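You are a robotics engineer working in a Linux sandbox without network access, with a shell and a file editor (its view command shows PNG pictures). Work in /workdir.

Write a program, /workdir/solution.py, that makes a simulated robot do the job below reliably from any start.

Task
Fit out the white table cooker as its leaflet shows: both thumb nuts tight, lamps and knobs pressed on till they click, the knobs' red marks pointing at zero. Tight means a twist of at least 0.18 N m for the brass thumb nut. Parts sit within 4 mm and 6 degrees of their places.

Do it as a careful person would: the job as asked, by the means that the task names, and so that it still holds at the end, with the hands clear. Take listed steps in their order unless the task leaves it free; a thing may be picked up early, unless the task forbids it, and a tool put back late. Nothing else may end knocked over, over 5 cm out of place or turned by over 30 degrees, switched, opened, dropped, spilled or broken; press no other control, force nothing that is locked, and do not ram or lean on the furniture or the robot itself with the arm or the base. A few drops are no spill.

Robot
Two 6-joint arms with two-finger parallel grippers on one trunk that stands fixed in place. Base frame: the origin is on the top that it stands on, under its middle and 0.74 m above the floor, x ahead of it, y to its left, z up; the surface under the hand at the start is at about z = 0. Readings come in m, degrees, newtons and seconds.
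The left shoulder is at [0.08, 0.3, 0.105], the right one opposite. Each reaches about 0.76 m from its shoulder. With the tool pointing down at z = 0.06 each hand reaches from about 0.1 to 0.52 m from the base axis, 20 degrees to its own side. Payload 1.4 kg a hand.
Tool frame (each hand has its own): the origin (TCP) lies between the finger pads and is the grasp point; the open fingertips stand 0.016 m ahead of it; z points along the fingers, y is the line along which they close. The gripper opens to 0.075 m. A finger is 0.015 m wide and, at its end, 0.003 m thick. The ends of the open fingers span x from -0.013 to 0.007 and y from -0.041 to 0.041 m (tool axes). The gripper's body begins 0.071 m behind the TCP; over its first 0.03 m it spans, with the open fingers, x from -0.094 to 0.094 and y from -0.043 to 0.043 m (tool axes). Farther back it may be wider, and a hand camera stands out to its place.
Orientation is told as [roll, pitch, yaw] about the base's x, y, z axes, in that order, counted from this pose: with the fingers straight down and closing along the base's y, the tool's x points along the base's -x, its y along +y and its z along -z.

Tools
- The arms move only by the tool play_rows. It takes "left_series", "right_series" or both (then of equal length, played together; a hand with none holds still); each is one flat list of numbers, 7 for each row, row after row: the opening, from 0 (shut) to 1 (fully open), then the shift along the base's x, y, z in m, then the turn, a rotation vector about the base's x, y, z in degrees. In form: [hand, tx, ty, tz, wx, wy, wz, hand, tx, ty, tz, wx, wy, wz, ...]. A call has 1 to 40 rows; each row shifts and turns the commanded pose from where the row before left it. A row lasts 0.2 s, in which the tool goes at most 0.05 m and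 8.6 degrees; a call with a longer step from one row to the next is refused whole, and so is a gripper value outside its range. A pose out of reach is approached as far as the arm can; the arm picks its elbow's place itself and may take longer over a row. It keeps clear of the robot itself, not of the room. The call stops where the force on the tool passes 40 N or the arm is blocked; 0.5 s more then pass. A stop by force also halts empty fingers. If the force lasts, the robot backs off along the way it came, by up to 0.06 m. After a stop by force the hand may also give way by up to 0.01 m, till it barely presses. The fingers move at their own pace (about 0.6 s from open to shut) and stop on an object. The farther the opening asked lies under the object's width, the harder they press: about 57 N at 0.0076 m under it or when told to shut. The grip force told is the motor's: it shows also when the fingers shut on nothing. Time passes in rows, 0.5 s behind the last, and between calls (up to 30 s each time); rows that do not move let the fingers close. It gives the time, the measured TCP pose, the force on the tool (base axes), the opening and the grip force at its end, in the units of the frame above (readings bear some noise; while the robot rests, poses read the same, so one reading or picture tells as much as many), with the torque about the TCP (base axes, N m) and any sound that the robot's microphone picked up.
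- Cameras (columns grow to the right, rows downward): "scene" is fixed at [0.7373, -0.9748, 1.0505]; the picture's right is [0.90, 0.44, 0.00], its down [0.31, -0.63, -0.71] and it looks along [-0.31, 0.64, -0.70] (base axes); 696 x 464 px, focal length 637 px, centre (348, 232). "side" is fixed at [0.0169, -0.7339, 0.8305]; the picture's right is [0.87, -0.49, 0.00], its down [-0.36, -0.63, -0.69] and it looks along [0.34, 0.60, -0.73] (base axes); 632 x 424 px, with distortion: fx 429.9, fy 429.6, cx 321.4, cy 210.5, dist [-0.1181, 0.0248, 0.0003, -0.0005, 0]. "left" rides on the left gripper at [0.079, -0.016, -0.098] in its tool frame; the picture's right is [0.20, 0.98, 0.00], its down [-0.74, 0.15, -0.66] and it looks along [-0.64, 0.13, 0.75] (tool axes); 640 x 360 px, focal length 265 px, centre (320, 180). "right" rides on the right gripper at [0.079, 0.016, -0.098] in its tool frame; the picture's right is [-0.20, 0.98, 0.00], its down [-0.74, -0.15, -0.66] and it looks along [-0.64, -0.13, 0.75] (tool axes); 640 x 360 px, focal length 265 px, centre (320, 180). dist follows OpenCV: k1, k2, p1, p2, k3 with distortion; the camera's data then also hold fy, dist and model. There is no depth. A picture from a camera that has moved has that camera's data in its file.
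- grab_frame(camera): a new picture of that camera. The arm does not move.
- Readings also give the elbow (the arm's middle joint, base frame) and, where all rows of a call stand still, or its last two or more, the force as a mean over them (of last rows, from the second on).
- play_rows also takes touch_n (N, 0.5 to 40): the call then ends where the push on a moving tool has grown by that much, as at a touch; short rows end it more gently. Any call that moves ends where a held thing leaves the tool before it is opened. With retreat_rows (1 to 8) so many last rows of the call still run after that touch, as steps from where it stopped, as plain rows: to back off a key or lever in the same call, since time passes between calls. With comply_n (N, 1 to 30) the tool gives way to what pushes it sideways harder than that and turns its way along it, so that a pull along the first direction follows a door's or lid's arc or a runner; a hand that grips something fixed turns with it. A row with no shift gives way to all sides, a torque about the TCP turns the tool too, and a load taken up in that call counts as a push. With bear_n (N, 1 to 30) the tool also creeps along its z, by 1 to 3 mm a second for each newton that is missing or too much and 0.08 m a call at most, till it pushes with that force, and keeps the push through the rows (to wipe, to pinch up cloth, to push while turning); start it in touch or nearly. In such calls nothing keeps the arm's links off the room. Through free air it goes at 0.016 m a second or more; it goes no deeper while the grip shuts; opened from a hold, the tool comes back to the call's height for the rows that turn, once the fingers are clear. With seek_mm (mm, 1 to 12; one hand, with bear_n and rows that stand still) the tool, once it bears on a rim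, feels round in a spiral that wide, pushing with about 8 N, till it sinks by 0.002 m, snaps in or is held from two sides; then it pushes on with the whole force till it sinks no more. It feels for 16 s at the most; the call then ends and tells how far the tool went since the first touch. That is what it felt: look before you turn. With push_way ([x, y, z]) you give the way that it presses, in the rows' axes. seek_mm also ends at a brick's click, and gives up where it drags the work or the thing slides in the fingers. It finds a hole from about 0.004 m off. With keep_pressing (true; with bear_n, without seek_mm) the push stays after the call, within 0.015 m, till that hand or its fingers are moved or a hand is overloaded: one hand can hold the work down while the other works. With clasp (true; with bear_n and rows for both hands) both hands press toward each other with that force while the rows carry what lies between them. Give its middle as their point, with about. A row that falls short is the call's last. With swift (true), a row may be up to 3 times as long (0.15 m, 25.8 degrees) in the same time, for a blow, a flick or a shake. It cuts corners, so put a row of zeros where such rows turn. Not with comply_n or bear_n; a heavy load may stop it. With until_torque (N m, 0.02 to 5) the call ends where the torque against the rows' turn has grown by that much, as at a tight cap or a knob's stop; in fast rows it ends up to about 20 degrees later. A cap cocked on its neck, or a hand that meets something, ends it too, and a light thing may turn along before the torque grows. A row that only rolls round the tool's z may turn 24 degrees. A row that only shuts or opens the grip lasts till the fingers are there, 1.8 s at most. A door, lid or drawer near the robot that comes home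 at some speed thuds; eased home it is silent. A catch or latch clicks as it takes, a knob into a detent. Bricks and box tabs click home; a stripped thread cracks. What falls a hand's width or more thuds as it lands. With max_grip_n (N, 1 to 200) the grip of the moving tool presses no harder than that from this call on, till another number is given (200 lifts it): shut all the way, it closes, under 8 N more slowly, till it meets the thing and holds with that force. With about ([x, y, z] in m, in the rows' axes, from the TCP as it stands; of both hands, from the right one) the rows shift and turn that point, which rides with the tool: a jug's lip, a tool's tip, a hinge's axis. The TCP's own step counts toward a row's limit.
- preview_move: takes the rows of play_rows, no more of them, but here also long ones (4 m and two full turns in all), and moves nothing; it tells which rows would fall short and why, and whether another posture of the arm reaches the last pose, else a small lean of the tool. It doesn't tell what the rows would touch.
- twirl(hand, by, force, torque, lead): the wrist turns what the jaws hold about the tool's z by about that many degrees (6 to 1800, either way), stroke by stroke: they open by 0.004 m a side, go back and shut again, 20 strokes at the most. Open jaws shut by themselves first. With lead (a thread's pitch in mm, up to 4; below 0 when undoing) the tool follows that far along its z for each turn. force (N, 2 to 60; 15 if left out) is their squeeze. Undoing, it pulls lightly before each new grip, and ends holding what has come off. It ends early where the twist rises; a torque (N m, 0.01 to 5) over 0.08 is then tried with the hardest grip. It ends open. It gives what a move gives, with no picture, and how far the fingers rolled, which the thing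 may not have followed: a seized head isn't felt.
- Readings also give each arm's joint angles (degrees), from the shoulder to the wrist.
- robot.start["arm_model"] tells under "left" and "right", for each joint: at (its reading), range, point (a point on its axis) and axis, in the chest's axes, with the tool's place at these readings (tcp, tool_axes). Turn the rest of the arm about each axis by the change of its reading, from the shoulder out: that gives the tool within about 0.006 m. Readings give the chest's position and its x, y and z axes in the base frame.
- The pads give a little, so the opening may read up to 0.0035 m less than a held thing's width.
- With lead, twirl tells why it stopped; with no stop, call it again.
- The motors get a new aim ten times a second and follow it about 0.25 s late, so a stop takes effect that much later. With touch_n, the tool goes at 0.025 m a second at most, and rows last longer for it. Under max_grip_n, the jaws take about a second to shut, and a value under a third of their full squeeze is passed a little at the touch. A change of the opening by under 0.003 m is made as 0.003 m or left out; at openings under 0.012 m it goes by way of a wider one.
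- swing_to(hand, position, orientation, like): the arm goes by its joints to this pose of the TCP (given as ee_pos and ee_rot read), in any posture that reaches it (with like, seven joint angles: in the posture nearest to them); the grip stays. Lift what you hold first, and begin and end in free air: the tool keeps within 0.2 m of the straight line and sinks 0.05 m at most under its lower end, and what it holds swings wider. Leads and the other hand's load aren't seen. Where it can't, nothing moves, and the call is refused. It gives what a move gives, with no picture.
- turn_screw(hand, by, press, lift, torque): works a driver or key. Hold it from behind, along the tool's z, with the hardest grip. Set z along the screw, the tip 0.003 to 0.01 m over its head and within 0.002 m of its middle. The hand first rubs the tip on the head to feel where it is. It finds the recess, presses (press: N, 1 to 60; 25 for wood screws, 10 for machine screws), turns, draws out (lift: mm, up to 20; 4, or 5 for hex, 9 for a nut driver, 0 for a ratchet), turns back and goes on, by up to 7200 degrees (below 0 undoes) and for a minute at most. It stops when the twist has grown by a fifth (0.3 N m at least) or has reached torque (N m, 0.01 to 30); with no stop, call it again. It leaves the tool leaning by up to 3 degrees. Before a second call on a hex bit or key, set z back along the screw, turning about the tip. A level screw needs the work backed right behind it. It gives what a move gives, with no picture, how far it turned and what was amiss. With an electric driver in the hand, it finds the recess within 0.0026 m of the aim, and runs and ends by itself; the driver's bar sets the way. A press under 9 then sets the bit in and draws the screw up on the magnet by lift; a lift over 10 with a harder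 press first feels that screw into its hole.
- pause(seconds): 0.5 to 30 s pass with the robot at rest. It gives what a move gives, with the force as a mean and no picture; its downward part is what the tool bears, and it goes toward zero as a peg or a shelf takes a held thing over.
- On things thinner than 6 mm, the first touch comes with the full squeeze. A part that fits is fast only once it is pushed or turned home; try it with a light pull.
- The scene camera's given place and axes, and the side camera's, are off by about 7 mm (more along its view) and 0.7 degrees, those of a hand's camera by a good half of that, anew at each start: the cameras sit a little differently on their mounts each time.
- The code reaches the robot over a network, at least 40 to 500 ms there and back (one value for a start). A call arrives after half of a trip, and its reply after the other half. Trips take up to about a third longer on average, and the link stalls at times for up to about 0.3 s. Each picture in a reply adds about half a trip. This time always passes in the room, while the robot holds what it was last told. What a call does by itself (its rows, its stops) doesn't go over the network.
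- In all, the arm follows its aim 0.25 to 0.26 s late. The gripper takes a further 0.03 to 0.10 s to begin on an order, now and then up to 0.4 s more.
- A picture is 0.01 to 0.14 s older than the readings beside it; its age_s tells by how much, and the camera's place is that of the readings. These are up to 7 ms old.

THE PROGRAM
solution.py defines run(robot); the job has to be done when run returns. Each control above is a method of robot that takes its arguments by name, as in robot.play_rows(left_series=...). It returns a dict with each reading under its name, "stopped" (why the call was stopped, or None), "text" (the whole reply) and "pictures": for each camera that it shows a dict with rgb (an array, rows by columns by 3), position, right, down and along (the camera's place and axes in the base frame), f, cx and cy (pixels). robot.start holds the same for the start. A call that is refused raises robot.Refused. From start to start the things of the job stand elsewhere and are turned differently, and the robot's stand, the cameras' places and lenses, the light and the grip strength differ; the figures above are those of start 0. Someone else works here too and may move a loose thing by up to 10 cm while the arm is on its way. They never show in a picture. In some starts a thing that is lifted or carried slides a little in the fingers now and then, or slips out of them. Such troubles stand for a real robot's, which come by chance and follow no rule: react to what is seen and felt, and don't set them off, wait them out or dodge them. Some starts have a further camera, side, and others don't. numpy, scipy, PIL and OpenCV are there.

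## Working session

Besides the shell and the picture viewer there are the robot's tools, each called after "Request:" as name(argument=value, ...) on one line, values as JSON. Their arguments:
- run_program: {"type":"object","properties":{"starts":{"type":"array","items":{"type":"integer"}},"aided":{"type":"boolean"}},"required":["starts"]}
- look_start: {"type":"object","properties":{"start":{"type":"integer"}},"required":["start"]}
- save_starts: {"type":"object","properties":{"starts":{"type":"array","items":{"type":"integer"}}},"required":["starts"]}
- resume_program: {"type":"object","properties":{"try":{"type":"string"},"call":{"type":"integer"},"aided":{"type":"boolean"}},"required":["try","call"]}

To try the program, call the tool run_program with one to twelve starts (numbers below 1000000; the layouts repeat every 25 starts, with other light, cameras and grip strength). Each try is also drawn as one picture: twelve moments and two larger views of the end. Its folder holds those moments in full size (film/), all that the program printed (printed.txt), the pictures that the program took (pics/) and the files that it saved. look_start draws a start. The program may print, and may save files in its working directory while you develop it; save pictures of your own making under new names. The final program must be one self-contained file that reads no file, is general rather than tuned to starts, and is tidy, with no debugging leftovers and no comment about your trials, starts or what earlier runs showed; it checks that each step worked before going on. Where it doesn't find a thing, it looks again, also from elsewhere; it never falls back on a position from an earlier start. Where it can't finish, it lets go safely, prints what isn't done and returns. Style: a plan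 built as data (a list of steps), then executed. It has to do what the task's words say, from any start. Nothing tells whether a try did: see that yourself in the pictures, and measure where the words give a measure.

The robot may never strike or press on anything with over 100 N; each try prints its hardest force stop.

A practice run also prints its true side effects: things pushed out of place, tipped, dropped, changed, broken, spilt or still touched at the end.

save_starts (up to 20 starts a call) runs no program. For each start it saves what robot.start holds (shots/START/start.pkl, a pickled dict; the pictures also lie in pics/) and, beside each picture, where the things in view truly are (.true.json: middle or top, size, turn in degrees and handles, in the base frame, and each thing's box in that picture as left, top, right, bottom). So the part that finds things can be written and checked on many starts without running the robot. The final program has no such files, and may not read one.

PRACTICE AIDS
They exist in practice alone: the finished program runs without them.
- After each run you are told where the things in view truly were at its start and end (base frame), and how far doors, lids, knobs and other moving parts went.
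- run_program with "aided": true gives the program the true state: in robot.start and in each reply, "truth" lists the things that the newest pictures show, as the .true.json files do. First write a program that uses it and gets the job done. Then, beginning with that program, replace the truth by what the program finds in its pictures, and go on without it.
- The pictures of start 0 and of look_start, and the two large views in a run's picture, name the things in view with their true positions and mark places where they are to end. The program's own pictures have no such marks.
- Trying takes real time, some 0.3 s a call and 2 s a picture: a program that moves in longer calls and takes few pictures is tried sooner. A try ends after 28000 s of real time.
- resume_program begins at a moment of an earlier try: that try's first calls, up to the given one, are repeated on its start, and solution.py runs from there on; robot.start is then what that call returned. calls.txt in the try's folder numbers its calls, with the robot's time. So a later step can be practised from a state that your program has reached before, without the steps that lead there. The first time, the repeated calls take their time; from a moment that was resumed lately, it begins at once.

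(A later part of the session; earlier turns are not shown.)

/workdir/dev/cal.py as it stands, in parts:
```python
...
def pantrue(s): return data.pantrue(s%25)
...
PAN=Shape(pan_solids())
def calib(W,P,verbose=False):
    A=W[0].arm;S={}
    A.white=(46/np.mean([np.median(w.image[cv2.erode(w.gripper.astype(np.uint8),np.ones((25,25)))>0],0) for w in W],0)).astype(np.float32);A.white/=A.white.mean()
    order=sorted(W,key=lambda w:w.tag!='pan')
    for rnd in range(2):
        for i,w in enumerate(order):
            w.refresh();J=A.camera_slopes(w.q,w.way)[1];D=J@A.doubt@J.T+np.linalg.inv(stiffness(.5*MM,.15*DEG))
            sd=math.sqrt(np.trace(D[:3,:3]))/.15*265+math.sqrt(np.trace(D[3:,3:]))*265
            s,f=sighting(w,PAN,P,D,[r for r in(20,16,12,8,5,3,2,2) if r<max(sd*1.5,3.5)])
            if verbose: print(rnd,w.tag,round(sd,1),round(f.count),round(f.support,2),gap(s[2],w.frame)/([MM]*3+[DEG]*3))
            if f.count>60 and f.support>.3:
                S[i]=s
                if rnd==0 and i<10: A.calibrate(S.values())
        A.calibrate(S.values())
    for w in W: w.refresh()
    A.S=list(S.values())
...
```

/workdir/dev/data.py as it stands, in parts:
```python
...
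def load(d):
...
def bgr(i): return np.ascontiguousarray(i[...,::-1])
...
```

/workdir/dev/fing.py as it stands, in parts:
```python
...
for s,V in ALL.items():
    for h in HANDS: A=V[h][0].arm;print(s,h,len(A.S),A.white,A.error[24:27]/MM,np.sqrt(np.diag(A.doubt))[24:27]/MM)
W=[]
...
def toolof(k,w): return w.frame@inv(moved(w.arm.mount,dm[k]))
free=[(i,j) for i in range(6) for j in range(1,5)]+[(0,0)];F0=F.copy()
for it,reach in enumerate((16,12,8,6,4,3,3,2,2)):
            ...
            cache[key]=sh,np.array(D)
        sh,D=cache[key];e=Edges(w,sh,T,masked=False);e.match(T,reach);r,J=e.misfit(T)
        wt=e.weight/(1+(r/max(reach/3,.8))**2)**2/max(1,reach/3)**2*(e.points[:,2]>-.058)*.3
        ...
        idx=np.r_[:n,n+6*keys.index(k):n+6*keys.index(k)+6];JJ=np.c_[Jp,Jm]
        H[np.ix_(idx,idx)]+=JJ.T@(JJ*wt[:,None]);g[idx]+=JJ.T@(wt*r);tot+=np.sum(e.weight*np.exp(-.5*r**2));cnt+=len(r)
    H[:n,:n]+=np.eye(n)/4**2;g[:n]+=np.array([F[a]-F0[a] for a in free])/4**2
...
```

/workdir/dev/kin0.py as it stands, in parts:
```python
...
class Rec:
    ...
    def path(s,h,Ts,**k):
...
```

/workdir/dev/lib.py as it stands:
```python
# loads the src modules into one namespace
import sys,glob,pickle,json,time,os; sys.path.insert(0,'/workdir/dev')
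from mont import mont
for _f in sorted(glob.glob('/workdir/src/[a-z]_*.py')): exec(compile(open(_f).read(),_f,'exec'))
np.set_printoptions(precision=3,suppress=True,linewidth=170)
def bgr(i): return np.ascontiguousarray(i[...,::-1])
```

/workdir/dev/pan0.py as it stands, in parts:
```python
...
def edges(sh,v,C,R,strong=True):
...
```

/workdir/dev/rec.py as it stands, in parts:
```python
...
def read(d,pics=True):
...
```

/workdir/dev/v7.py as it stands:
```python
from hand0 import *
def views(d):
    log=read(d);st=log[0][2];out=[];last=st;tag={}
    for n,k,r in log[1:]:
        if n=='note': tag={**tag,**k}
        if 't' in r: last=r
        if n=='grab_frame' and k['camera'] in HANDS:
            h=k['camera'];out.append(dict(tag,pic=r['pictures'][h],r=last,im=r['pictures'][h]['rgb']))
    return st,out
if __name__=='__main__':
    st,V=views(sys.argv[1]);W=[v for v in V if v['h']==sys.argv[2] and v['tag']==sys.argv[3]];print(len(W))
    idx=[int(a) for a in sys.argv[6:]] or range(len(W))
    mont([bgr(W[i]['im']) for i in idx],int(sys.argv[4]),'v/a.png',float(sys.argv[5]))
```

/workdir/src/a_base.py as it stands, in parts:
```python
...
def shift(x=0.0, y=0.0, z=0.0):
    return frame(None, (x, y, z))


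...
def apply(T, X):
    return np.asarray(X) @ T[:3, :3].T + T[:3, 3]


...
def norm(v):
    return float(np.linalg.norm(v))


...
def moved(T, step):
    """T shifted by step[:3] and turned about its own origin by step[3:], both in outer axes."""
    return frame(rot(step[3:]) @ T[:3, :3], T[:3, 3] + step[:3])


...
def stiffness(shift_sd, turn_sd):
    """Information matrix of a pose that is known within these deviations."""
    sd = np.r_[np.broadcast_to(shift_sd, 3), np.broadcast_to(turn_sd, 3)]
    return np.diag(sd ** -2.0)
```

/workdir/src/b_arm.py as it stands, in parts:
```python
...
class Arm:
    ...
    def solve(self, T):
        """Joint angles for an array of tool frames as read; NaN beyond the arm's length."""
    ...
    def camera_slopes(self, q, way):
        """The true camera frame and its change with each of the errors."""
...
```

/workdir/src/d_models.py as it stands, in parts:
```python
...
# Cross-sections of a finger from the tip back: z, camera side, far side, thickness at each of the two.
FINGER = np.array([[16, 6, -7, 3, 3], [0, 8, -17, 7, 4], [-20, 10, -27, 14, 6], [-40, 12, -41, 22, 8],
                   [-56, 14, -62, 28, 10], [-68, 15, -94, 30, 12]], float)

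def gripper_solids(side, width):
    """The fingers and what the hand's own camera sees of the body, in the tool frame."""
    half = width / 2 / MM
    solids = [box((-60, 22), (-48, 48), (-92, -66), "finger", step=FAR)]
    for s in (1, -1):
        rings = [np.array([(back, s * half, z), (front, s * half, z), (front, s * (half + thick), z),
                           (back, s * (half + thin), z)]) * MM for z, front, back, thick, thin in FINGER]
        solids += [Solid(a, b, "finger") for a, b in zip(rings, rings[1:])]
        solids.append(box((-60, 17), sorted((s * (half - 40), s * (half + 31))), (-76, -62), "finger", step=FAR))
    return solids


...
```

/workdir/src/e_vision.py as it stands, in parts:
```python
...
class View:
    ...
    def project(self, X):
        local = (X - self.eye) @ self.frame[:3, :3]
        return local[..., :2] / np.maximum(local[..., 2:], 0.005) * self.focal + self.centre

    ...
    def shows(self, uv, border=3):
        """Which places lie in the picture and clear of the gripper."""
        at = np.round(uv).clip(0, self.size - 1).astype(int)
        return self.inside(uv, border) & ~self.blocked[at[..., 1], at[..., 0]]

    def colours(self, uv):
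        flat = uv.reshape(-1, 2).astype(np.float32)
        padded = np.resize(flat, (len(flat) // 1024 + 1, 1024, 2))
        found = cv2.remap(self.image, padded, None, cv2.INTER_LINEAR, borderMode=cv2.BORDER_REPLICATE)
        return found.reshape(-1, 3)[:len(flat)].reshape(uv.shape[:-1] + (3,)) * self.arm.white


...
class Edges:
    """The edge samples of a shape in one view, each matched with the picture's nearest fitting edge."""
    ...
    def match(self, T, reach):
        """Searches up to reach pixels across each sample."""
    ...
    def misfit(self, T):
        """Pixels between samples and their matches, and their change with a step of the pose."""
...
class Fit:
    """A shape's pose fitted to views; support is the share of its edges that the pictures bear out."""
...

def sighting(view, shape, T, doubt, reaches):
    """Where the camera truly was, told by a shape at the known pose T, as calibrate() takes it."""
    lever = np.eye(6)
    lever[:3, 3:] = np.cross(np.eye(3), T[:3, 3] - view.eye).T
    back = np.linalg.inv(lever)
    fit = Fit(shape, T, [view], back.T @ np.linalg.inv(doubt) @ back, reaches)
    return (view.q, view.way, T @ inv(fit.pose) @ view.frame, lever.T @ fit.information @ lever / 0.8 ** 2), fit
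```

View /workdir/v/a.png

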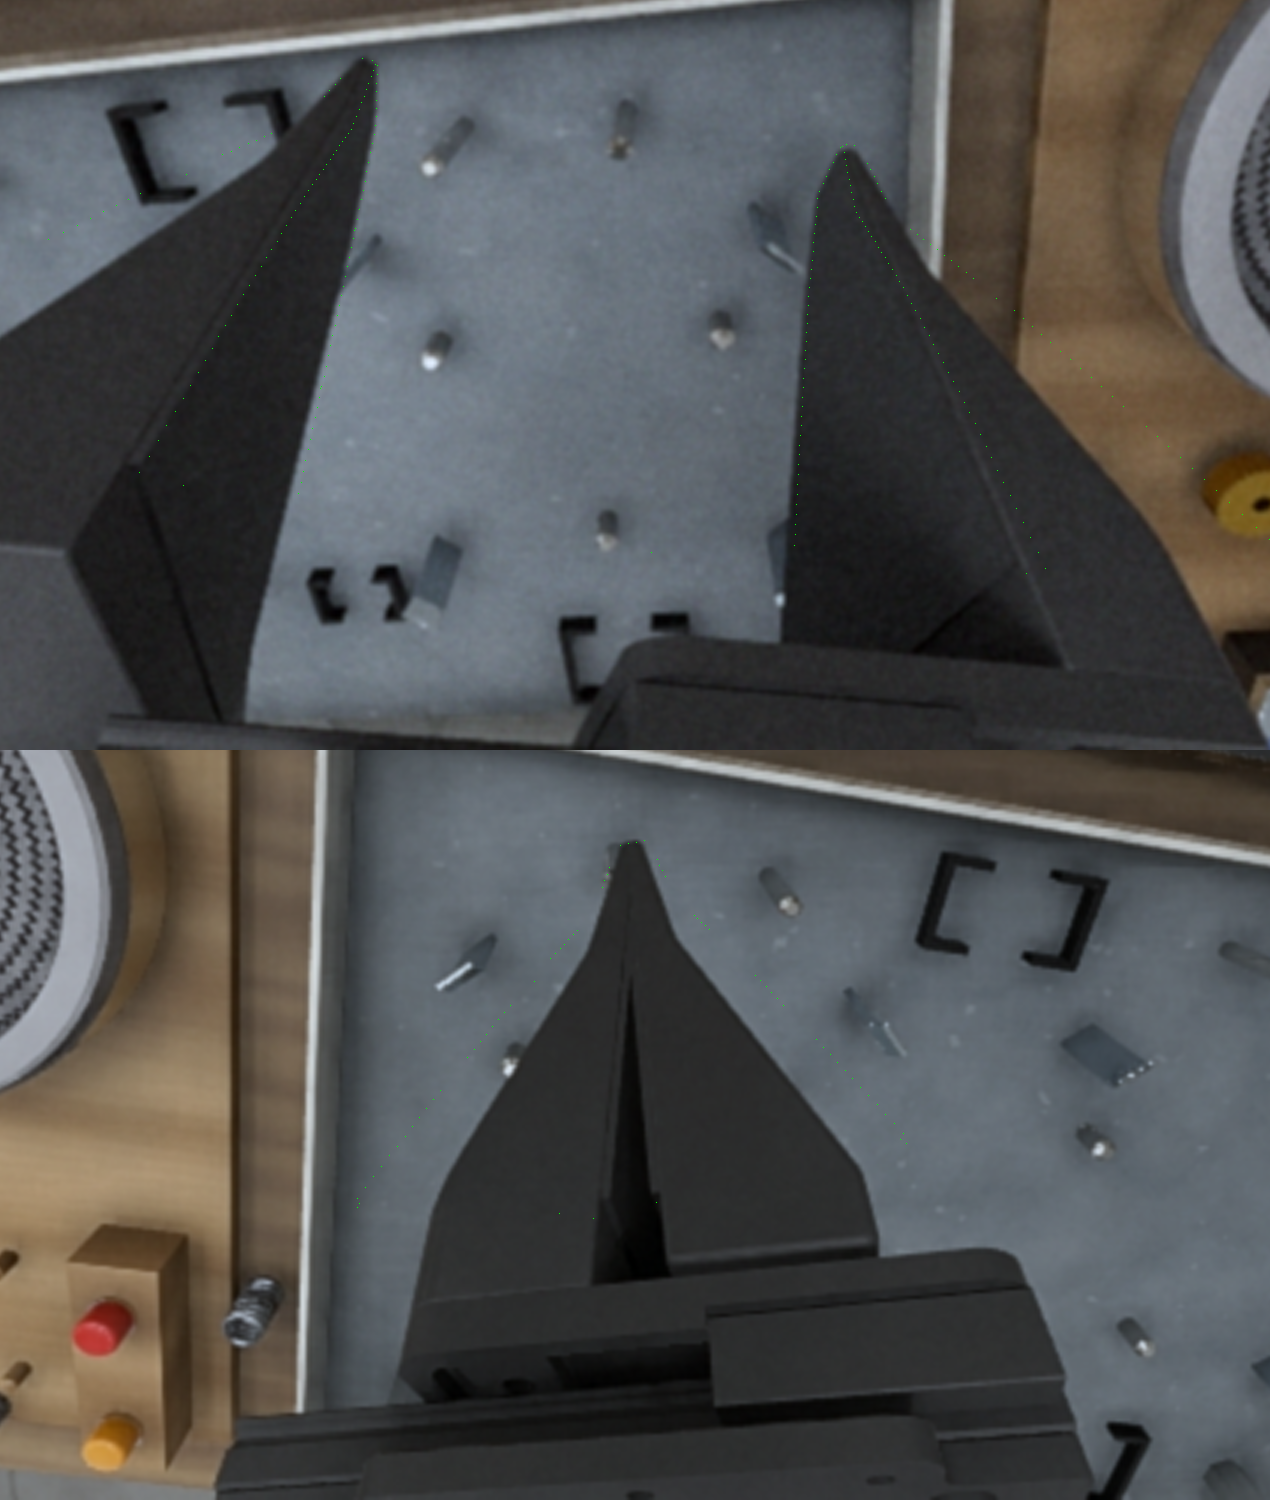

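```bash
cd /workdir; export OMP_NUM_THREADS=1; python3 - <<'E'
p='/workdir/dev/cal.py';s=open(p).read()
a=s.index("            s,f=sighting(");b=s.index("            if verbose")
s=s[:a]+'''            RS=[r for r in(20,16,12,8,5,3,2,2) if r<max(sd*1.5,3.5)];rng=np.random.default_rng(0)
            s,f=sighting(w,PAN,P,D,RS)
            for k in range(25 if sd>8 else 0):
                if f.support>.7: break
                s2,f2=sighting(w,PAN,P,D,RS,rng.multivariate_normal(np.zeros(6),D*.4))
                if f2.support>f.support: s,f=s2,f2
            if f.support<.7 and f.count>60 and rnd==0: print('poor',i,round(sd),round(f.count),round(f.support,2))
'''+s[b:]
s=s.replace("f.support>.3","f.support>.6");open(p,'w').write(s)
p='/workdir/src/e_vision.py';s=open(p).read()
s=s.replace("def sighting(view, shape, T, doubt, reaches):","def sighting(view, shape, T, doubt, reaches, guess=np.zeros(6)):")
s=s.replace("fit = Fit(shape, T, [view], back.T @ np.linalg.inv(doubt) @ back, reaches)","fit = Fit(shape, moved(T, -lever @ guess), [view], back.T @ np.linalg.inv(doubt) @ back, reaches, prior=T)")
open(p,'w').write(s)
p='/workdir/src/d_models.py';s=open(p).read()
a=s.index("FINGER = ");b=s.index("def gripper_solids")
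s=s[:a]+'''FINGER = np.array([[15, 5, -6, 2, 2], [-7, 7.5, -21, 5, 4], [-25, 10, -33, 12, 6], [-45, 12.5, -50, 20, 8],
                   [-56, 14, -62, 21, 10], [-68, 15, -94, 22, 12]], float)


'''+s[b:];open(p,'w').write(s)
p='/workdir/dev/fing.py';s=open(p).read()
s=s.replace("e=Edges(w,sh,T,masked=False)","e=Edges(w,sh,T,lambda eye,r:(np.full(len(r),FAR),np.full(len(r),PAINT['room'])),masked=False)").replace("+[(0,0)]","+[(0,0),(1,0),(3,0)]")
s=s.replace("for h in HANDS: A=V[h][0].arm;print","for h in ():print").replace("cnt+=len(r)","cnt+=e.trust.sum()")
open(p,'w').write(s)
E
python3 dev/cal.py | grep -v '^[01] [a-z]* [0-9.]* [0-9]* [0-9.]* \['| cut -c1-100; python3 dev/fing.py
```

```text
poor 31 3 126 0.66
27 left 32 1.7s [0.9097 0.9964 1.0939] [-4.3844  4.3573  5.9285] [0.0849 0.7023 0.1019] [-0.0017  0.
27 right 34 1.5s [0.9161 1.0016 1.0823] [ 0.7451 -0.9766 -3.7307] [0.1    0.7304 0.1099] [ 0.0574 -0
37 left 32 1.6s [0.9721 1.0049 1.0231] [-1.934   4.0542  1.0171] [0.0865 0.7147 0.1017] [-0.0171  0.
37 right 34 1.8s [1.0027 1.0005 0.9968] [-0.5309 -0.6748  1.6678] [0.1037 0.7236 0.1273] [ 0.058   0
39 left 32 1.6s [1.0098 0.9868 1.0033] [ 4.3468 -5.4282  0.0298] [0.1337 0.7567 0.094 ] [-0.0371  0.
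39 right 34 1.6s [0.9546 0.9939 1.0516] [-4.9424  0.983   5.1013] [0.111  0.7011 0.1176] [-0.0507  0
poor 16 3 145 0.57
poor 17 3 72 0.37
0 left 20 1.0s [0.9648 0.9956 1.0396] [ 3.3396  4.88   -7.5437] [0.0883 0.7489 0.1792] [ 0.1311 -0.1
0 right 21 1.1s [0.9186 1.0087 1.0728] [ 0.675   4.1148 -2.5782] [0.1337 0.7351 0.1676] [-0.018   0.
poor 5 3 821 0.64
1 left 21 1.0s [0.9672 0.9993 1.0336] [ 1.4318 -0.4042  2.6609] [0.1117 0.7325 0.1913] [ 0.1797  0.6
1 right 19 1.0s [1.0092 0.9898 1.001 ] [ 6.09   -1.2218  0.7205] [0.1041 0.7623 0.1607] [ 0.1264  0.
poor 16 3 83 0.68
3 left 20 1.0s [0.983  0.9953 1.0217] [-0.5833  1.8514 -2.1978] [0.1077 0.7271 0.2281] [-0.0463  0.4
poor 11 3 474 0.31
3 right 19 2.5s [0.9916 1.0035 1.0049] [ 6.3012 -3.5886 -5.7142] [0.0991 0.7643 0.2144] [-0.0858  0.
poor 16 3 67 0.58
5 left 19 1.1s [0.9544 1.0025 1.0431] [ 6.616  -0.3283 -1.9568] [0.1116 0.7699 0.1997] [-0.1265  0.0
5 right 21 1.4s [0.9656 1.0011 1.0333] [12.5631  3.7644 -3.719 ] [0.1259 0.7969 0.1824] [ 0.0676  0.
poor 16 3 74 0.64
8 left 20 1.1s [0.9872 1.0054 1.0075] [ 0.5007  2.888  -3.432 ] [0.0957 0.7307 0.232 ] [-0.0913 -0.2
8 right 21 1.0s [0.9716 0.9946 1.0339] [ 0.552   3.0909 -4.4853] [0.1278 0.7314 0.1948] [-0.0165 -0.
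11 left 20 1.0s [1.0392 0.9973 0.9636] [ 0.077  -1.8643 -0.3664] [0.1173 0.7286 0.1557] [ 0.1286  0.
11 right 21 1.0s [0.9536 1.0067 1.0397] [ 0.9627  1.7355 -5.2503] [0.1271 0.7363 0.2002] [ 0.0716 -0
16 0.4158668781343612
12 0.570868253265915
8 0.6124699993272216
6 0.6295394789600441
4 0.6456598980946491
3 0.6540910135723259
3 0.6556360957224044
2 0.6547297311550395
2 0.6493268234307232
[[14.2, 6.2, -5.3, 2.7, 2.0], [-8.5, 5.8, -23.6, 6.8, 4.0], [-25.0, 7.0, -34.2, 11.2, 6.0], [-42.5, 6.4, -49.2, 20.4, 8.0], [-56.0, 8.4, -62.0, 23.0, 10.0], [-68.0, 15.0, -94.0, 22.0, 12.0]]
[0.1 0.2 0.1 4.  0.1 0.2 0.1 4.  0.2 0.2 0.2 4.  0.5 1.7 0.3 4.  0.6 4.  0.5 4.  4.  4.  4.  4.  0.1 0.2 0.4]
(0, 'left') [-0.0287 -0.6265  0.2203 -0.0027  0.0031 -0.2756]
(0, 'right') [ 0.1912 -1.3308 -0.1188 -0.0081 -0.0005 -0.592 ]
(1, 'left') [ 0.1357  0.5772  0.2469  0.0024 -0.0036  0.2612]
(1, 'right') [ 0.1091 -0.9165 -0.109  -0.005  -0.0043 -0.3947]
(3, 'left') [ 0.0833  0.7912 -0.0094  0.0053  0.0025  0.3564]
(3, 'right') [-0.0904  0.5323 -0.2462 -0.0008 -0.0027  0.2356]
(5, 'left') [-0.0482 -0.2167  0.139  -0.006   0.0104 -0.0825]
(5, 'right') [-0.2394  1.6047  0.0458  0.0034  0.004   0.674 ]
(8, 'left') [-0.1322 -1.4635  0.0353 -0.0033 -0.0027 -0.6721]
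(8, 'right') [ 0.1536 -0.7281  0.2513 -0.0001  0.0018 -0.3341]
(11, 'left') [-0.2726 -1.9568  0.0093 -0.0091  0.001  -0.888 ]
(11, 'right') [ 0.0078  0.405   0.3893  0.002  -0.0011  0.1852]
(27, 'left') [ 0.0794  0.6     0.048   0.0048 -0.0016  0.279 ]
(27, 'right') [-0.0816  0.2425 -0.2144  0.0004  0.0047  0.1162]
(37, 'left') [ 0.2296  1.8639  0.1223  0.0052 -0.0033  0.8751]
(37, 'right') [ 0.0216 -0.1792 -0.0392 -0.0003 -0.0009 -0.0834]
(39, 'left') [ 0.0124  0.1761 -0.0549 -0.0007  0.0021  0.081 ]
(39, 'right') [ 0.09   -0.8142 -0.1364 -0.0003  0.0018 -0.3927]
```

View /workdir/v/a.png

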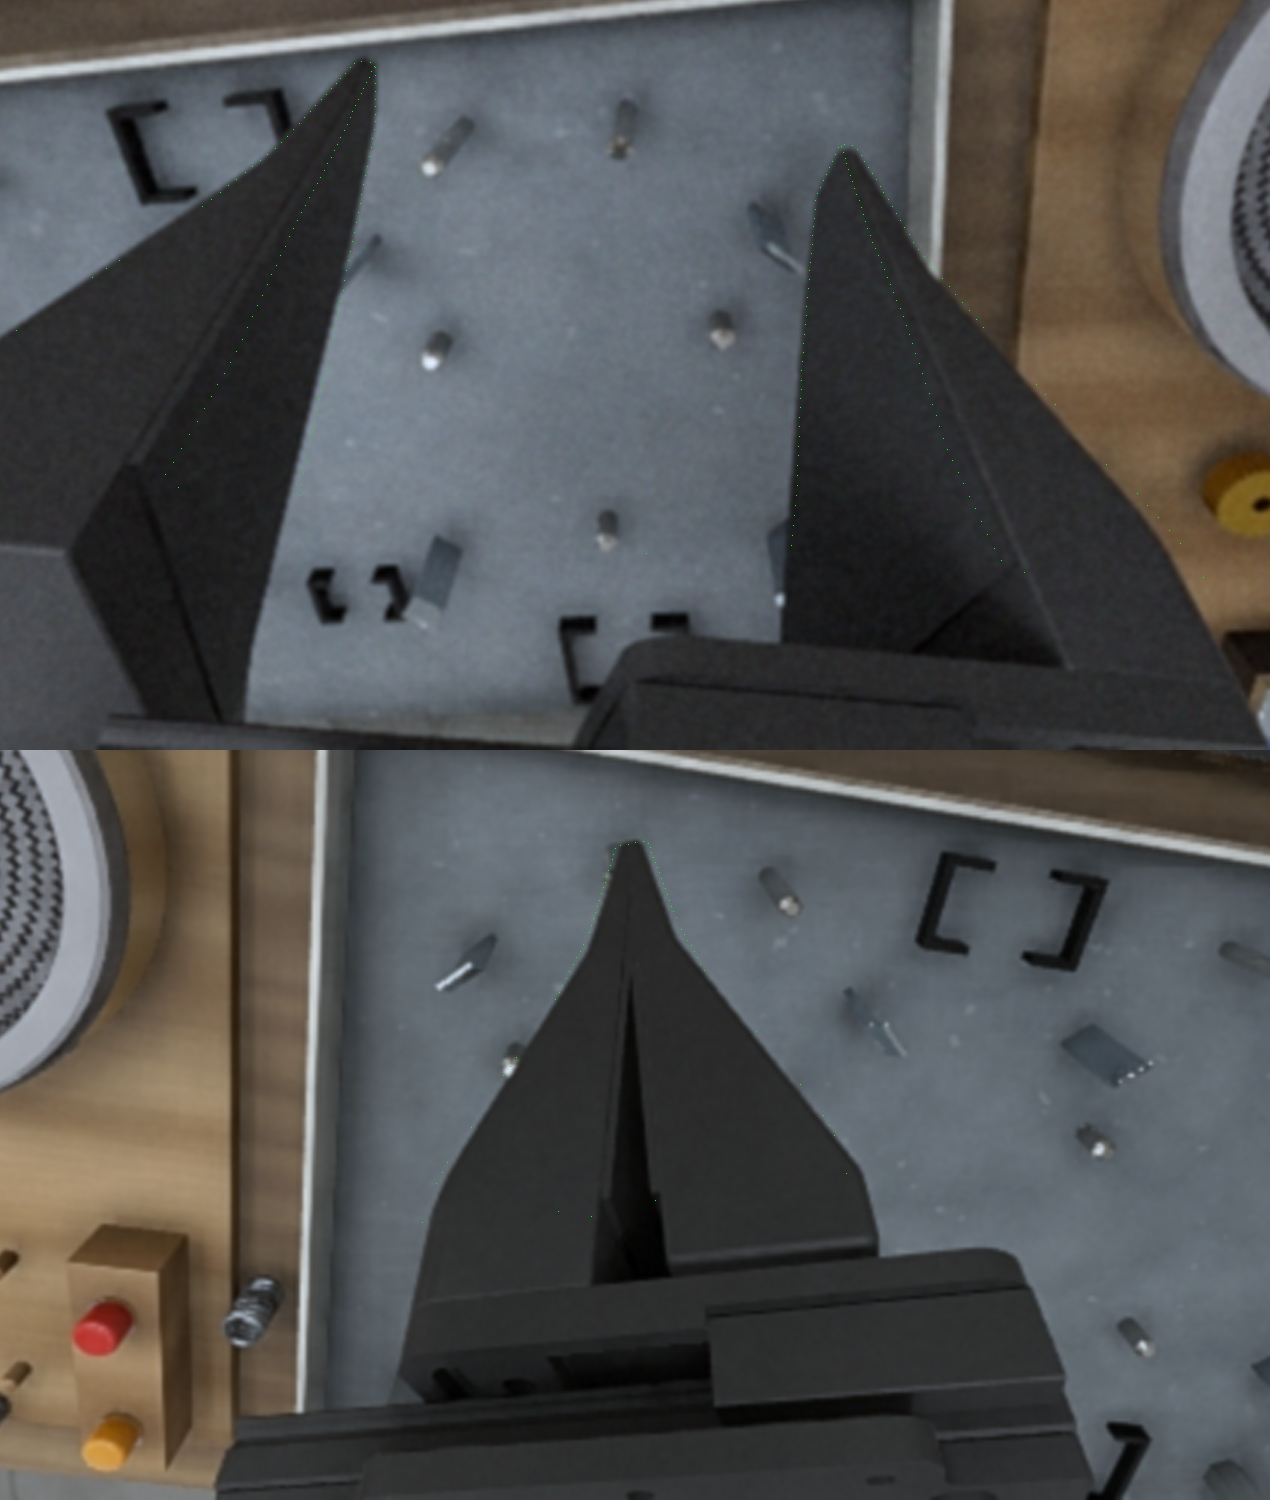

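```bash
cd /workdir; export OMP_NUM_THREADS=1; python3 - <<'E'
p='/workdir/src/d_models.py';s=open(p).read()
a=s.index("FINGER = ");b=s.index("def gripper_solids")
s=s[:a]+'''FINGER = np.array([[14.2, 6.2, -5.3, 2.7, 2], [-8.5, 5.8, -23.6, 6.7, 4], [-25, 7, -34.2, 11.2, 6],
                   [-42.5, 6.4, -49.2, 20.4, 8], [-56, 9, -62, 23, 10], [-68, 15, -94, 24, 12]])


'''+s[b:];open(p,'w').write(s)
import json
seen=set()
for st in (0,4,11):
  for c in('scene','right','left'):
    for t in json.load(open(f'/workdir/shots/{st}/pics/000_{c}.true.json'))['things']:
        if t['name'] not in seen or (st==11 and 'nut' in t['name'] and c=='scene'): seen.add(t['name']);print({k:v for k,v in t.items() if k!='box'})
E
cat > /tmp/a.py <<'E'
import sys; sys.path.insert(0,'/workdir/dev')
from cal import *
ALL=pickle.load(open('/tmp/ALL.pkl','rb'))
def ortho(W,P,xr,yr,z,res,best=3):
    X,Y=np.meshgrid(np.arange(*xr,res),np.arange(*yr,res),indexing='ij');Wd=apply(P,np.stack([X,Y,X*0+z],-1)*MM);acc=0;ws=1e-30
    for w in W:
        uv=w.project(Wd);d=np.linalg.norm(Wd-w.eye,axis=-1);k=(w.shows(uv)*((w.eye[2]-Wd[...,2])/d**2).clip(0)**8)[...,None]
        acc=acc+k*w.colours(uv);ws=ws+k
    return bgr((acc/ws).clip(0,255).astype(np.uint8))
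def grid(im,xr,yr,res,st=10):
    for x in range(int(np.ceil(xr[0]/st))*st,int(xr[1]),st):
        for y in range(int(np.ceil(yr[0]/st))*st,int(yr[1]),st): cv2.circle(im,(round((y-yr[0])/res),round((x-xr[0])/res)),2 if x%50==0 and y%50==0 else 0,(0,255,0),-1)
    return im
W=ALL[27]['left']+ALL[27]['right']
a=grid(ortho(W,shift(.131,-.01),(-50,50),(-200,200),27,.25),(-50,50),(-200,200),.25)
b=grid(ortho(ALL[27]['right'],shift(.229,-.345),(-120,100),(-100,100),37,.25),(-120,100),(-100,100),.25)
c=grid(ortho(ALL[27]['right'],shift(0,0),(80,520),(-520,-120),8,.5),(80,520),(-520,-120),.5)
cv2.imwrite('v/a.png',np.vstack([a,np.hstack([b,c])]))
E
python3 /tmp/a.py
```

```text
{'name': 'table cooker pan', 'centre': [0.335, -0.005, 0.027], 'size': [0.406, 0.286, 0.053], 'yaw': 88.0, 'tilt': 0, 'foot_top_z': [0.0, 0.053]}
{'name': 'support spring', 'centre': [0.277, -0.455, 0.01], 'size': [0.015, 0.015, 0.02], 'yaw': 159.0, 'tilt': 0, 'foot_top_z': [0.0, 0.02]}
{'name': 'cooker element', 'centre': [0.229, -0.345, 0.023], 'size': [0.189, 0.165, 0.029], 'yaw': 180.0, 'tilt': 0, 'foot_top_z': [0.008, 0.037]}
{'name': 'energy regulator', 'centre': [0.463, 0.388, 0.032], 'size': [0.042, 0.034, 0.047], 'yaw': 111.0, 'tilt': 0, 'foot_top_z': [0.008, 0.055]}
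{'name': 'porcelain terminal block', 'centre': [0.436, 0.266, 0.018], 'size': [0.042, 0.022, 0.02], 'yaw': 138.0, 'tilt': 0, 'foot_top_z': [0.008, 0.028]}
{'name': 'suppressor capacitor', 'centre': [0.303, 0.255, 0.019], 'size': [0.026, 0.015, 0.022], 'yaw': -132.0, 'tilt': 0, 'foot_top_z': [0.008, 0.03]}
{'name': 'control panel', 'centre': [0.131, -0.01, 0.026], 'size': [0.37, 0.056, 0.003], 'yaw': 90.0, 'tilt': 0, 'foot_top_z': [0.024, 0.027]}
{'name': 'brass thumb nut', 'centre': [0.359, 0.244, 0.015], 'size': [0.026, 0.026, 0.014], 'yaw': -90.0, 'tilt': 0, 'foot_top_z': [0.008, 0.022]}
{'name': 'control knob', 'centre': [0.381, 0.354, 0.017], 'size': [0.034, 0.034, 0.017], 'yaw': 90.0, 'tilt': 0, 'foot_top_z': [0.008, 0.025]}
{'name': 'orange pilot lamp', 'centre': [0.474, -0.262, 0.022], 'size': [0.016, 0.016, 0.028], 'yaw': 109.0, 'tilt': 0, 'foot_top_z': [0.008, 0.037]}
{'name': 'brass thumb nut', 'centre': [0.352, 0.212, 0.012], 'size': [0.026, 0.026, 0.014], 'yaw': -7.0, 'tilt': 90, 'foot_top_z': [-0.005, 0.029]}
```

View /workdir/v/a.png

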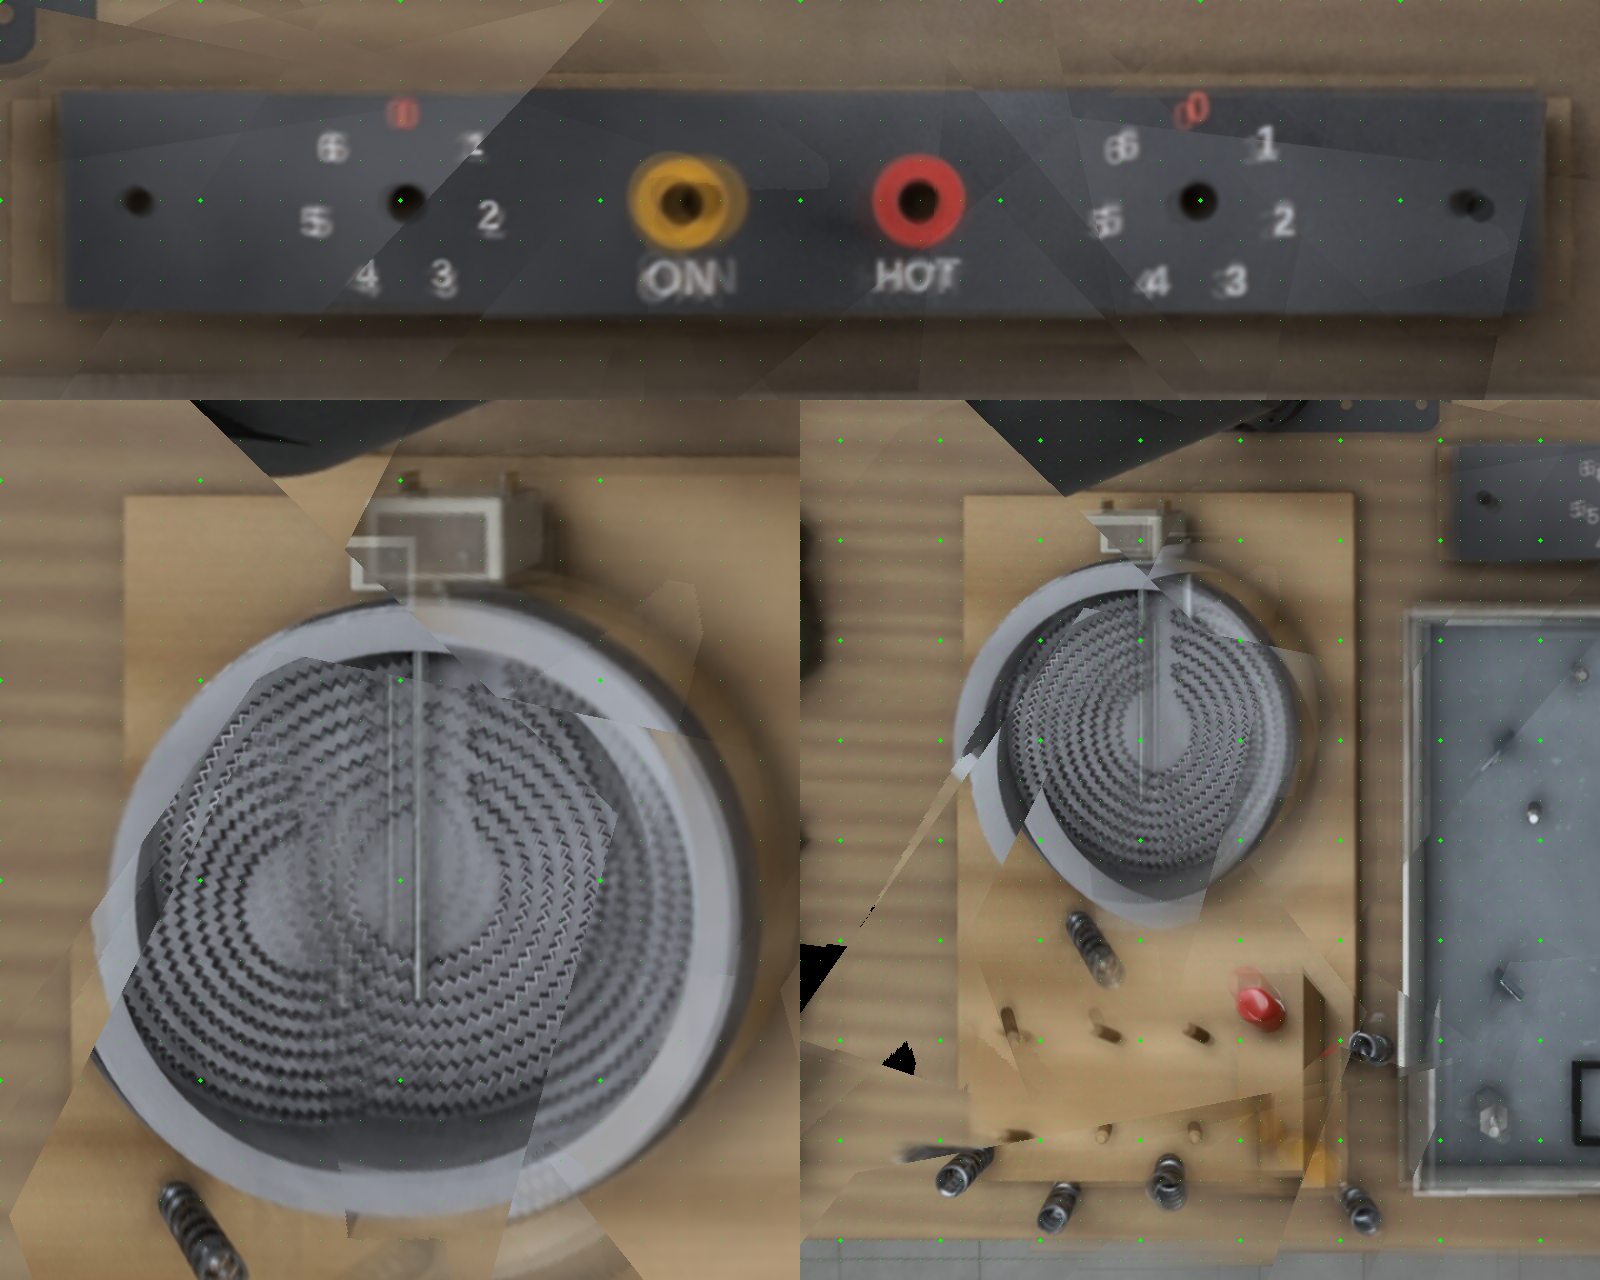

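```bash
cd /workdir; export OMP_NUM_THREADS=1; cat > /tmp/a.py <<'E'
import sys; sys.path.insert(0,'/workdir/dev')
from cal import *
np.set_printoptions(formatter={'float':'{:6.2f}'.format})
ALL=pickle.load(open('/tmp/ALL.pkl','rb'))
W=ALL[27]['right'];A=W[0].arm;P=pantrue(27);print(A.error[:3]/MM,A.error[3:24]/DEG)
for i,w in enumerate(W):
    if w.tag=='finger': continue
    J=A.camera_slopes(w.q,w.way)[1];D=J@A.doubt@J.T
    s,f=sighting(w,PAN,P,np.linalg.inv(stiffness(5*MM,2*DEG)),(12,8,5,3,2,2))
    print(i,w.tag,np.degrees(w.q).round().astype(int),'%.2f'%(np.sqrt(np.trace(D[3:,3:]))/DEG),round(f.count),round(f.support,2),gap(s[2],w.frame)/([MM]*3+[DEG]*3) if f.count>30 else '')
E
python3 /tmp/a.py
```

```text
[ 13.55   0.10 -11.23] [ -0.31  -1.04   0.19   0.06  -0.08  -0.33   3.08  -0.02   1.01   0.00   0.05   0.11   0.39   0.99   2.19  -0.13  -0.07  -0.04   0.01  -0.05  -0.04]
0 pan [ 36  21   0 -44 -31  41] 0.03 256 0.86 [ -0.62  -1.24  -0.34   0.18  -0.28   0.22]
1 pan [ 37  22  -3 -43 -27  43] 0.02 310 0.87 [ -0.12  -0.49  -0.16   0.18  -0.21   0.16]
2 pan [ 46   9   9 -42   8 -68] 0.02 751 0.85 [ -0.41  -0.08  -0.09   0.01  -0.11  -0.11]
3 pan [ 56   2  18 -38  21  29] 0.02 838 0.86 [  0.00   0.04   0.70  -0.05   0.03  -0.02]
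4 pan [ 14  41 -45 -12  11 -38] 0.02 147 0.91 [ -1.65  -0.70  -0.19   0.27  -0.44   0.04]
5 pan [  5  37 -32 -11  15  21] 0.02 762 0.91 [ -0.21   0.11  -0.49  -0.04  -0.00  -0.02]
6 pan [ 33  40 -35 -23 -11 -93] 0.02 390 0.87 [ -0.10   0.01  -0.40  -0.01  -0.17  -0.16]
7 pan [ 54  26 -13 -13  -7 104] 0.02 781 0.87 [ -0.36   0.53  -0.11  -0.10  -0.01  -0.02]
18 panel [ 24 -13  38 -13   7 -24] 0.02 258 0.85 [ -1.10  -1.03  -0.95   0.15  -0.38   0.09]
19 panel [ 38   2  25 -11   9 -15] 0.02 205 0.85 [ -1.00  -1.59  -1.26   0.26  -0.44   0.03]
20 panel [ 84 -24  43 -25 -39  13] 0.02 1114 0.87 [ -0.15  -0.50   1.04  -0.17  -0.01   0.11]
21 panel [ 35   6  23 -19  23 -41] 0.02 364 0.92 [ -0.71  -0.34   0.05   0.09  -0.08  -0.01]
22 panel [ 50  19   5  -6  14 -22] 0.02 290 0.92 [ -0.36  -0.52  -0.58   0.06  -0.21  -0.02]
23 panel [ 60 -11  31 -29   2   6] 0.02 820 0.83 [ -0.39  -0.40   0.42  -0.08   0.02   0.14]
24 panel [ 73  -6  28 -39  -8 -15] 0.02 889 0.81 [ -0.47  -0.21   0.72  -0.06   0.12   0.03]
25 panel [ 73  16  -3 -21  -3  24] 0.02 847 0.86 [  0.77   0.42   0.20  -0.11   0.06  -0.20]
26 panel [ 76  32 -20 -13   5  63] 0.02 189 0.88 [  1.45   3.17   2.47  -0.78   0.20   0.24]
27 parts [-17 -12  34 -15 -27 -25] 0.03 0 0.0 
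28 parts [-39 -14  35  -8  44  56] 0.02 923 0.83 [  0.14   0.75   0.80  -0.15  -0.13  -0.04]
29 parts [-29 -14  36 -14  28 109] 0.02 693 0.77 [ -1.63   1.22   0.68  -0.26  -0.20  -0.11]
30 parts [  6  23  -4 -31 -32 -94] 0.03 0 0.0 
31 parts [  4  12   8 -41 -26 -93] 0.03 0 0.0 
32 parts [ -1  20   0 -43   1  21] 0.02 122 0.82 [  1.31  -0.96  -0.52   0.37   0.16   0.31]
33 parts [  6  10  15 -62  -8  40] 0.03 137 0.89 [  0.34  -0.66  -0.70   0.30  -0.20   0.24]
34 other [ 12  -7  11 -11  29  76] 0.02 1136 0.85 [  0.92  -0.08   0.69  -0.07   0.14   0.04]
35 other [ 13  -7  11 -11  29  75] 0.02 1139 0.85 [  0.87  -0.16   0.82  -0.10   0.21   0.00]
36 other [ 13  -7  11 -11  29  75] 0.02 1137 0.85 [  1.03   0.11   0.56  -0.07   0.19   0.09]
```

```bash
cd /workdir; export OMP_NUM_THREADS=1; cat > /tmp/a.py <<'E'
import sys; sys.path.insert(0,'/workdir/dev')
from cal import *
np.set_printoptions(formatter={'float':'{:6.2f}'.format})
ALL=pickle.load(open('/tmp/ALL.pkl','rb'))
for s,V in ALL.items():
  for h in HANDS:
    W=V[h];P=pantrue(s);H=np.eye(6)*1e-6;g=np.zeros(6);rs=[];rs2=[]
    for i,w in enumerate(W):
        if w.tag=='finger': continue
        f=Fit(PAN,P,[w],stiffness(5*MM,2*DEG),(8,5,3,2,2))
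        if f.count<200 or f.support<.6: continue
        e=f.edges[0];r,J=e.misfit(f.pose);u=(e.target-w.centre)/w.focal;r2=(u**2).sum(1);un=(u*e.normal).sum(1)*w.focal
        K=np.c_[un*.01,e.normal,un*r2*.01,un*r2**2*.01,u[:,1]*e.normal[:,1]*w.focal*.01];wt=e.weight/(1+r**2)**2
        B=np.linalg.solve(J.T@(J*wt[:,None]),J.T@(K*wt[:,None]));K=K-J@B;H+=K.T@(K*wt[:,None]);g+=K.T@(wt*r);rs.append(np.median(np.abs(r)))
        e2=Edges(w,PAN,P);e2.match(P,4);rs2.append(np.median(np.abs(e2.misfit(P)[0])))
    i4=[0,1,2,3];print(s,h,w.focal,-np.linalg.solve(H[:4,:4],g[:4]),np.sqrt(np.diag(np.linalg.inv(H[:4,:4])))*.8,-np.linalg.solve(H,g),'%.2f %.2f'%(np.mean(rs),np.mean(rs2)))
E
python3 /tmp/a.py
```

```text
27 left 264.7 [  0.19   0.06   0.35   0.08] [  0.08   0.13   0.25   0.04] [  0.18   0.13   0.35   0.31  -0.13   0.04] 0.29 0.49
27 right 264.7 [  0.08  -0.04   0.01   0.05] [  0.07   0.13   0.26   0.04] [  0.02  -0.05  -0.25   0.14  -0.06   0.08] 0.28 0.55
37 left 264.7 [  0.31  -0.02   0.50   0.07] [  0.08   0.14   0.25   0.04] [  0.19   0.08  -0.12   0.29  -0.12   0.20] 0.27 0.46
37 right 264.7 [  0.08  -0.03   0.05   0.06] [  0.07   0.13   0.26   0.04] [  0.18  -0.01   0.75   0.19  -0.08  -0.22] 0.33 0.45
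39 left 264.7 [  0.23   0.15   0.50   0.09] [  0.08   0.13   0.23   0.04] [  0.18   0.23   0.22   0.28  -0.11   0.09] 0.29 0.47
39 right 264.7 [  0.10  -0.06   0.08   0.08] [  0.07   0.14   0.25   0.04] [  0.08  -0.08   0.03   0.17  -0.05   0.02] 0.28 0.45
0 left 264.7 [  0.14   0.10   0.05   0.02] [  0.09   0.09   0.27   0.04] [  0.20   0.10   0.38   0.01   0.01  -0.09] 0.31 0.46
0 right 264.7 [  0.15   0.04   0.11   0.05] [  0.11   0.10   0.25   0.04] [  0.01   0.05  -0.49   0.09  -0.03   0.15] 0.26 0.42
1 left 264.7 [  0.09   0.07  -0.13   0.04] [  0.10   0.08   0.27   0.03] [ -0.01   0.06  -0.78   0.01   0.02   0.17] 0.25 0.52
1 right 264.7 [  0.08   0.01   0.19   0.03] [  0.08   0.09   0.22   0.05] [  0.00   0.01  -0.20   0.06  -0.02   0.11] 0.25 0.36
3 left 264.7 [  0.12   0.02   0.01   0.02] [  0.12   0.09   0.34   0.04] [  0.13   0.02   0.06  -0.01   0.02  -0.02] 0.26 0.44
3 right 264.7 [  0.11  -0.00   0.22   0.02] [  0.07   0.08   0.21   0.03] [  0.03   0.00  -0.07   0.13  -0.06   0.09] 0.26 0.45
5 left 264.7 [  0.10   0.06   0.33   0.03] [  0.10   0.11   0.26   0.04] [  0.18   0.05   0.68   0.06  -0.02  -0.08] 0.34 0.48
5 right 264.7 [  0.07  -0.05  -0.11   0.01] [  0.08   0.08   0.21   0.03] [ -0.06  -0.04  -0.84  -0.04   0.02   0.19] 0.23 0.39
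8 left 264.7 [  0.11   0.01  -0.26   0.04] [  0.12   0.09   0.33   0.03] [  0.05   0.01  -0.50   0.10  -0.03   0.05] 0.27 0.48
8 right 264.7 [  0.13   0.05  -0.30   0.06] [  0.12   0.09   0.32   0.04] [  0.08   0.05  -0.63   0.01   0.03   0.09] 0.23 0.46
11 left 264.7 [ -0.00   0.02  -0.22   0.04] [  0.08   0.09   0.23   0.04] [ -0.01   0.02  -0.19   0.07  -0.02  -0.01] 0.26 0.43
11 right 264.7 [  0.10   0.00   0.03   0.02] [  0.13   0.10   0.33   0.04] [  0.19   0.00   0.51  -0.05   0.05  -0.13] 0.29 0.52
```

```bash
cd /workdir; export OMP_NUM_THREADS=1; cat > /tmp/a.py <<'E'
import sys; sys.path.insert(0,'/workdir/dev')
from cal import *
ALL=pickle.load(open('/tmp/ALL.pkl','rb'));N=list(PAINTS);D={}
for s,V in ALL.items():
  for h in HANDS:
    W=V[h];P=pantrue(s)
    for i,w in enumerate(W):
        if w.tag=='finger': continue
        e=Edges(w,PAN,P)
        if len(e.points)<100: continue
        e.match(P,3);r,J=e.misfit(P);d=np.linalg.norm(apply(P,e.points)-w.eye,axis=1)
        for a,b,z,x,wt,dd in zip(e.inner,e.outer,e.points[:,2],r,e.weight,d): D.setdefault((N[a],N[b],round(z/MM) if a in(4,5,7) and round(z/MM) in(0,3,9,24) else -1),[]).append((x,wt,dd))
for k,v in sorted(D.items()):
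    v=np.array(v)
    if len(v)>500:
        g=v[:,1]>.3;n=g&(v[:,2]<.17);f=g&(v[:,2]>.25);print(k,len(v),'w%.2f med %.2f mad %.2f near %.2f far %.2f'%(v[:,1].mean(),np.median(v[g,0]),np.median(np.abs(v[g,0]-np.median(v[g,0]))),np.median(v[n,0]),np.median(v[f,0])),DIRECTION[PAINT[k[0]],PAINT[k[1]]].round(2),SURE[PAINT[k[0]],PAINT[k[1]]].round(1))
E
python3 /tmp/a.py 2>&1 | grep -v Warn
```

```text
  return _methods._mean(a, axis=axis, dtype=dtype,
  ret = ret.dtype.type(ret / rcount)
('black', 'black', -1) 6940 w0.39 med -0.81 mad 0.65 near -0.94 far -0.74 [0.58 0.58 0.58] 0.0
('black', 'black', 9) 44271 w0.40 med -0.34 mad 1.12 near -0.27 far -0.37 [0.58 0.58 0.58] 0.0
('black', 'floor', -1) 17459 w1.00 med 0.08 mad 0.26 near nan far 0.10 [0.36 0.57 0.73] 4.4
('black', 'floor', 3) 32937 w0.99 med 0.01 mad 0.23 near nan far 0.04 [0.36 0.57 0.73] 4.4
('black', 'floor', 9) 42380 w0.99 med 0.02 mad 0.25 near -0.02 far 0.07 [0.36 0.57 0.73] 4.4
('rim', 'floor', 24) 7392 w1.00 med -0.03 mad 0.30 near 0.03 far -0.18 [-0.9  -0.39  0.19] 2.4
('rim', 'table', 24) 24902 w0.98 med -0.19 mad 0.29 near -0.15 far -0.25 [ 0.48 -0.21 -0.85] 3.6
('rim', 'wall', 24) 19775 w1.00 med 0.08 mad 0.27 near 0.36 far 0.02 [-0.37 -0.47 -0.8 ] 1.9
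('shine', 'black', -1) 1289 w0.98 med -0.28 mad 0.45 near 0.90 far -0.35 [-0.6  -0.6  -0.53] 2.0
('shine', 'table', -1) 2588 w0.34 med 0.59 mad 0.97 near 1.89 far 0.58 [ 0.65 -0.07 -0.76] 2.3
('steel', 'floor', -1) 88614 w0.39 med 0.05 mad 0.48 near 0.63 far 0.02 [0.58 0.58 0.58] 0.9
('steel', 'shine', -1) 8113 w0.39 med -0.66 mad 0.78 near -0.02 far -0.67 [0.58 0.58 0.58] 0.7
('steel', 'steel', -1) 30275 w0.36 med -0.19 mad 0.90 near 0.15 far -0.25 [0.58 0.58 0.58] 0.0
('steel', 'wall', -1) 4376 w0.37 med 0.11 mad 0.44 near 0.66 far 0.11 [0.58 0.58 0.58] 0.5
('wall', 'rim', 24) 14345 w0.99 med 0.31 mad 0.24 near nan far 0.31 [0.37 0.47 0.8 ] 1.9
('wall', 'table', -1) 1102 w0.68 med 0.65 mad 0.42 near 0.59 far 0.60 [ 0.63 -0.13 -0.77] 2.6
('wall', 'table', 0) 4901 w0.73 med -0.47 mad 0.30 near -0.57 far -0.48 [ 0.63 -0.13 -0.77] 2.6
```

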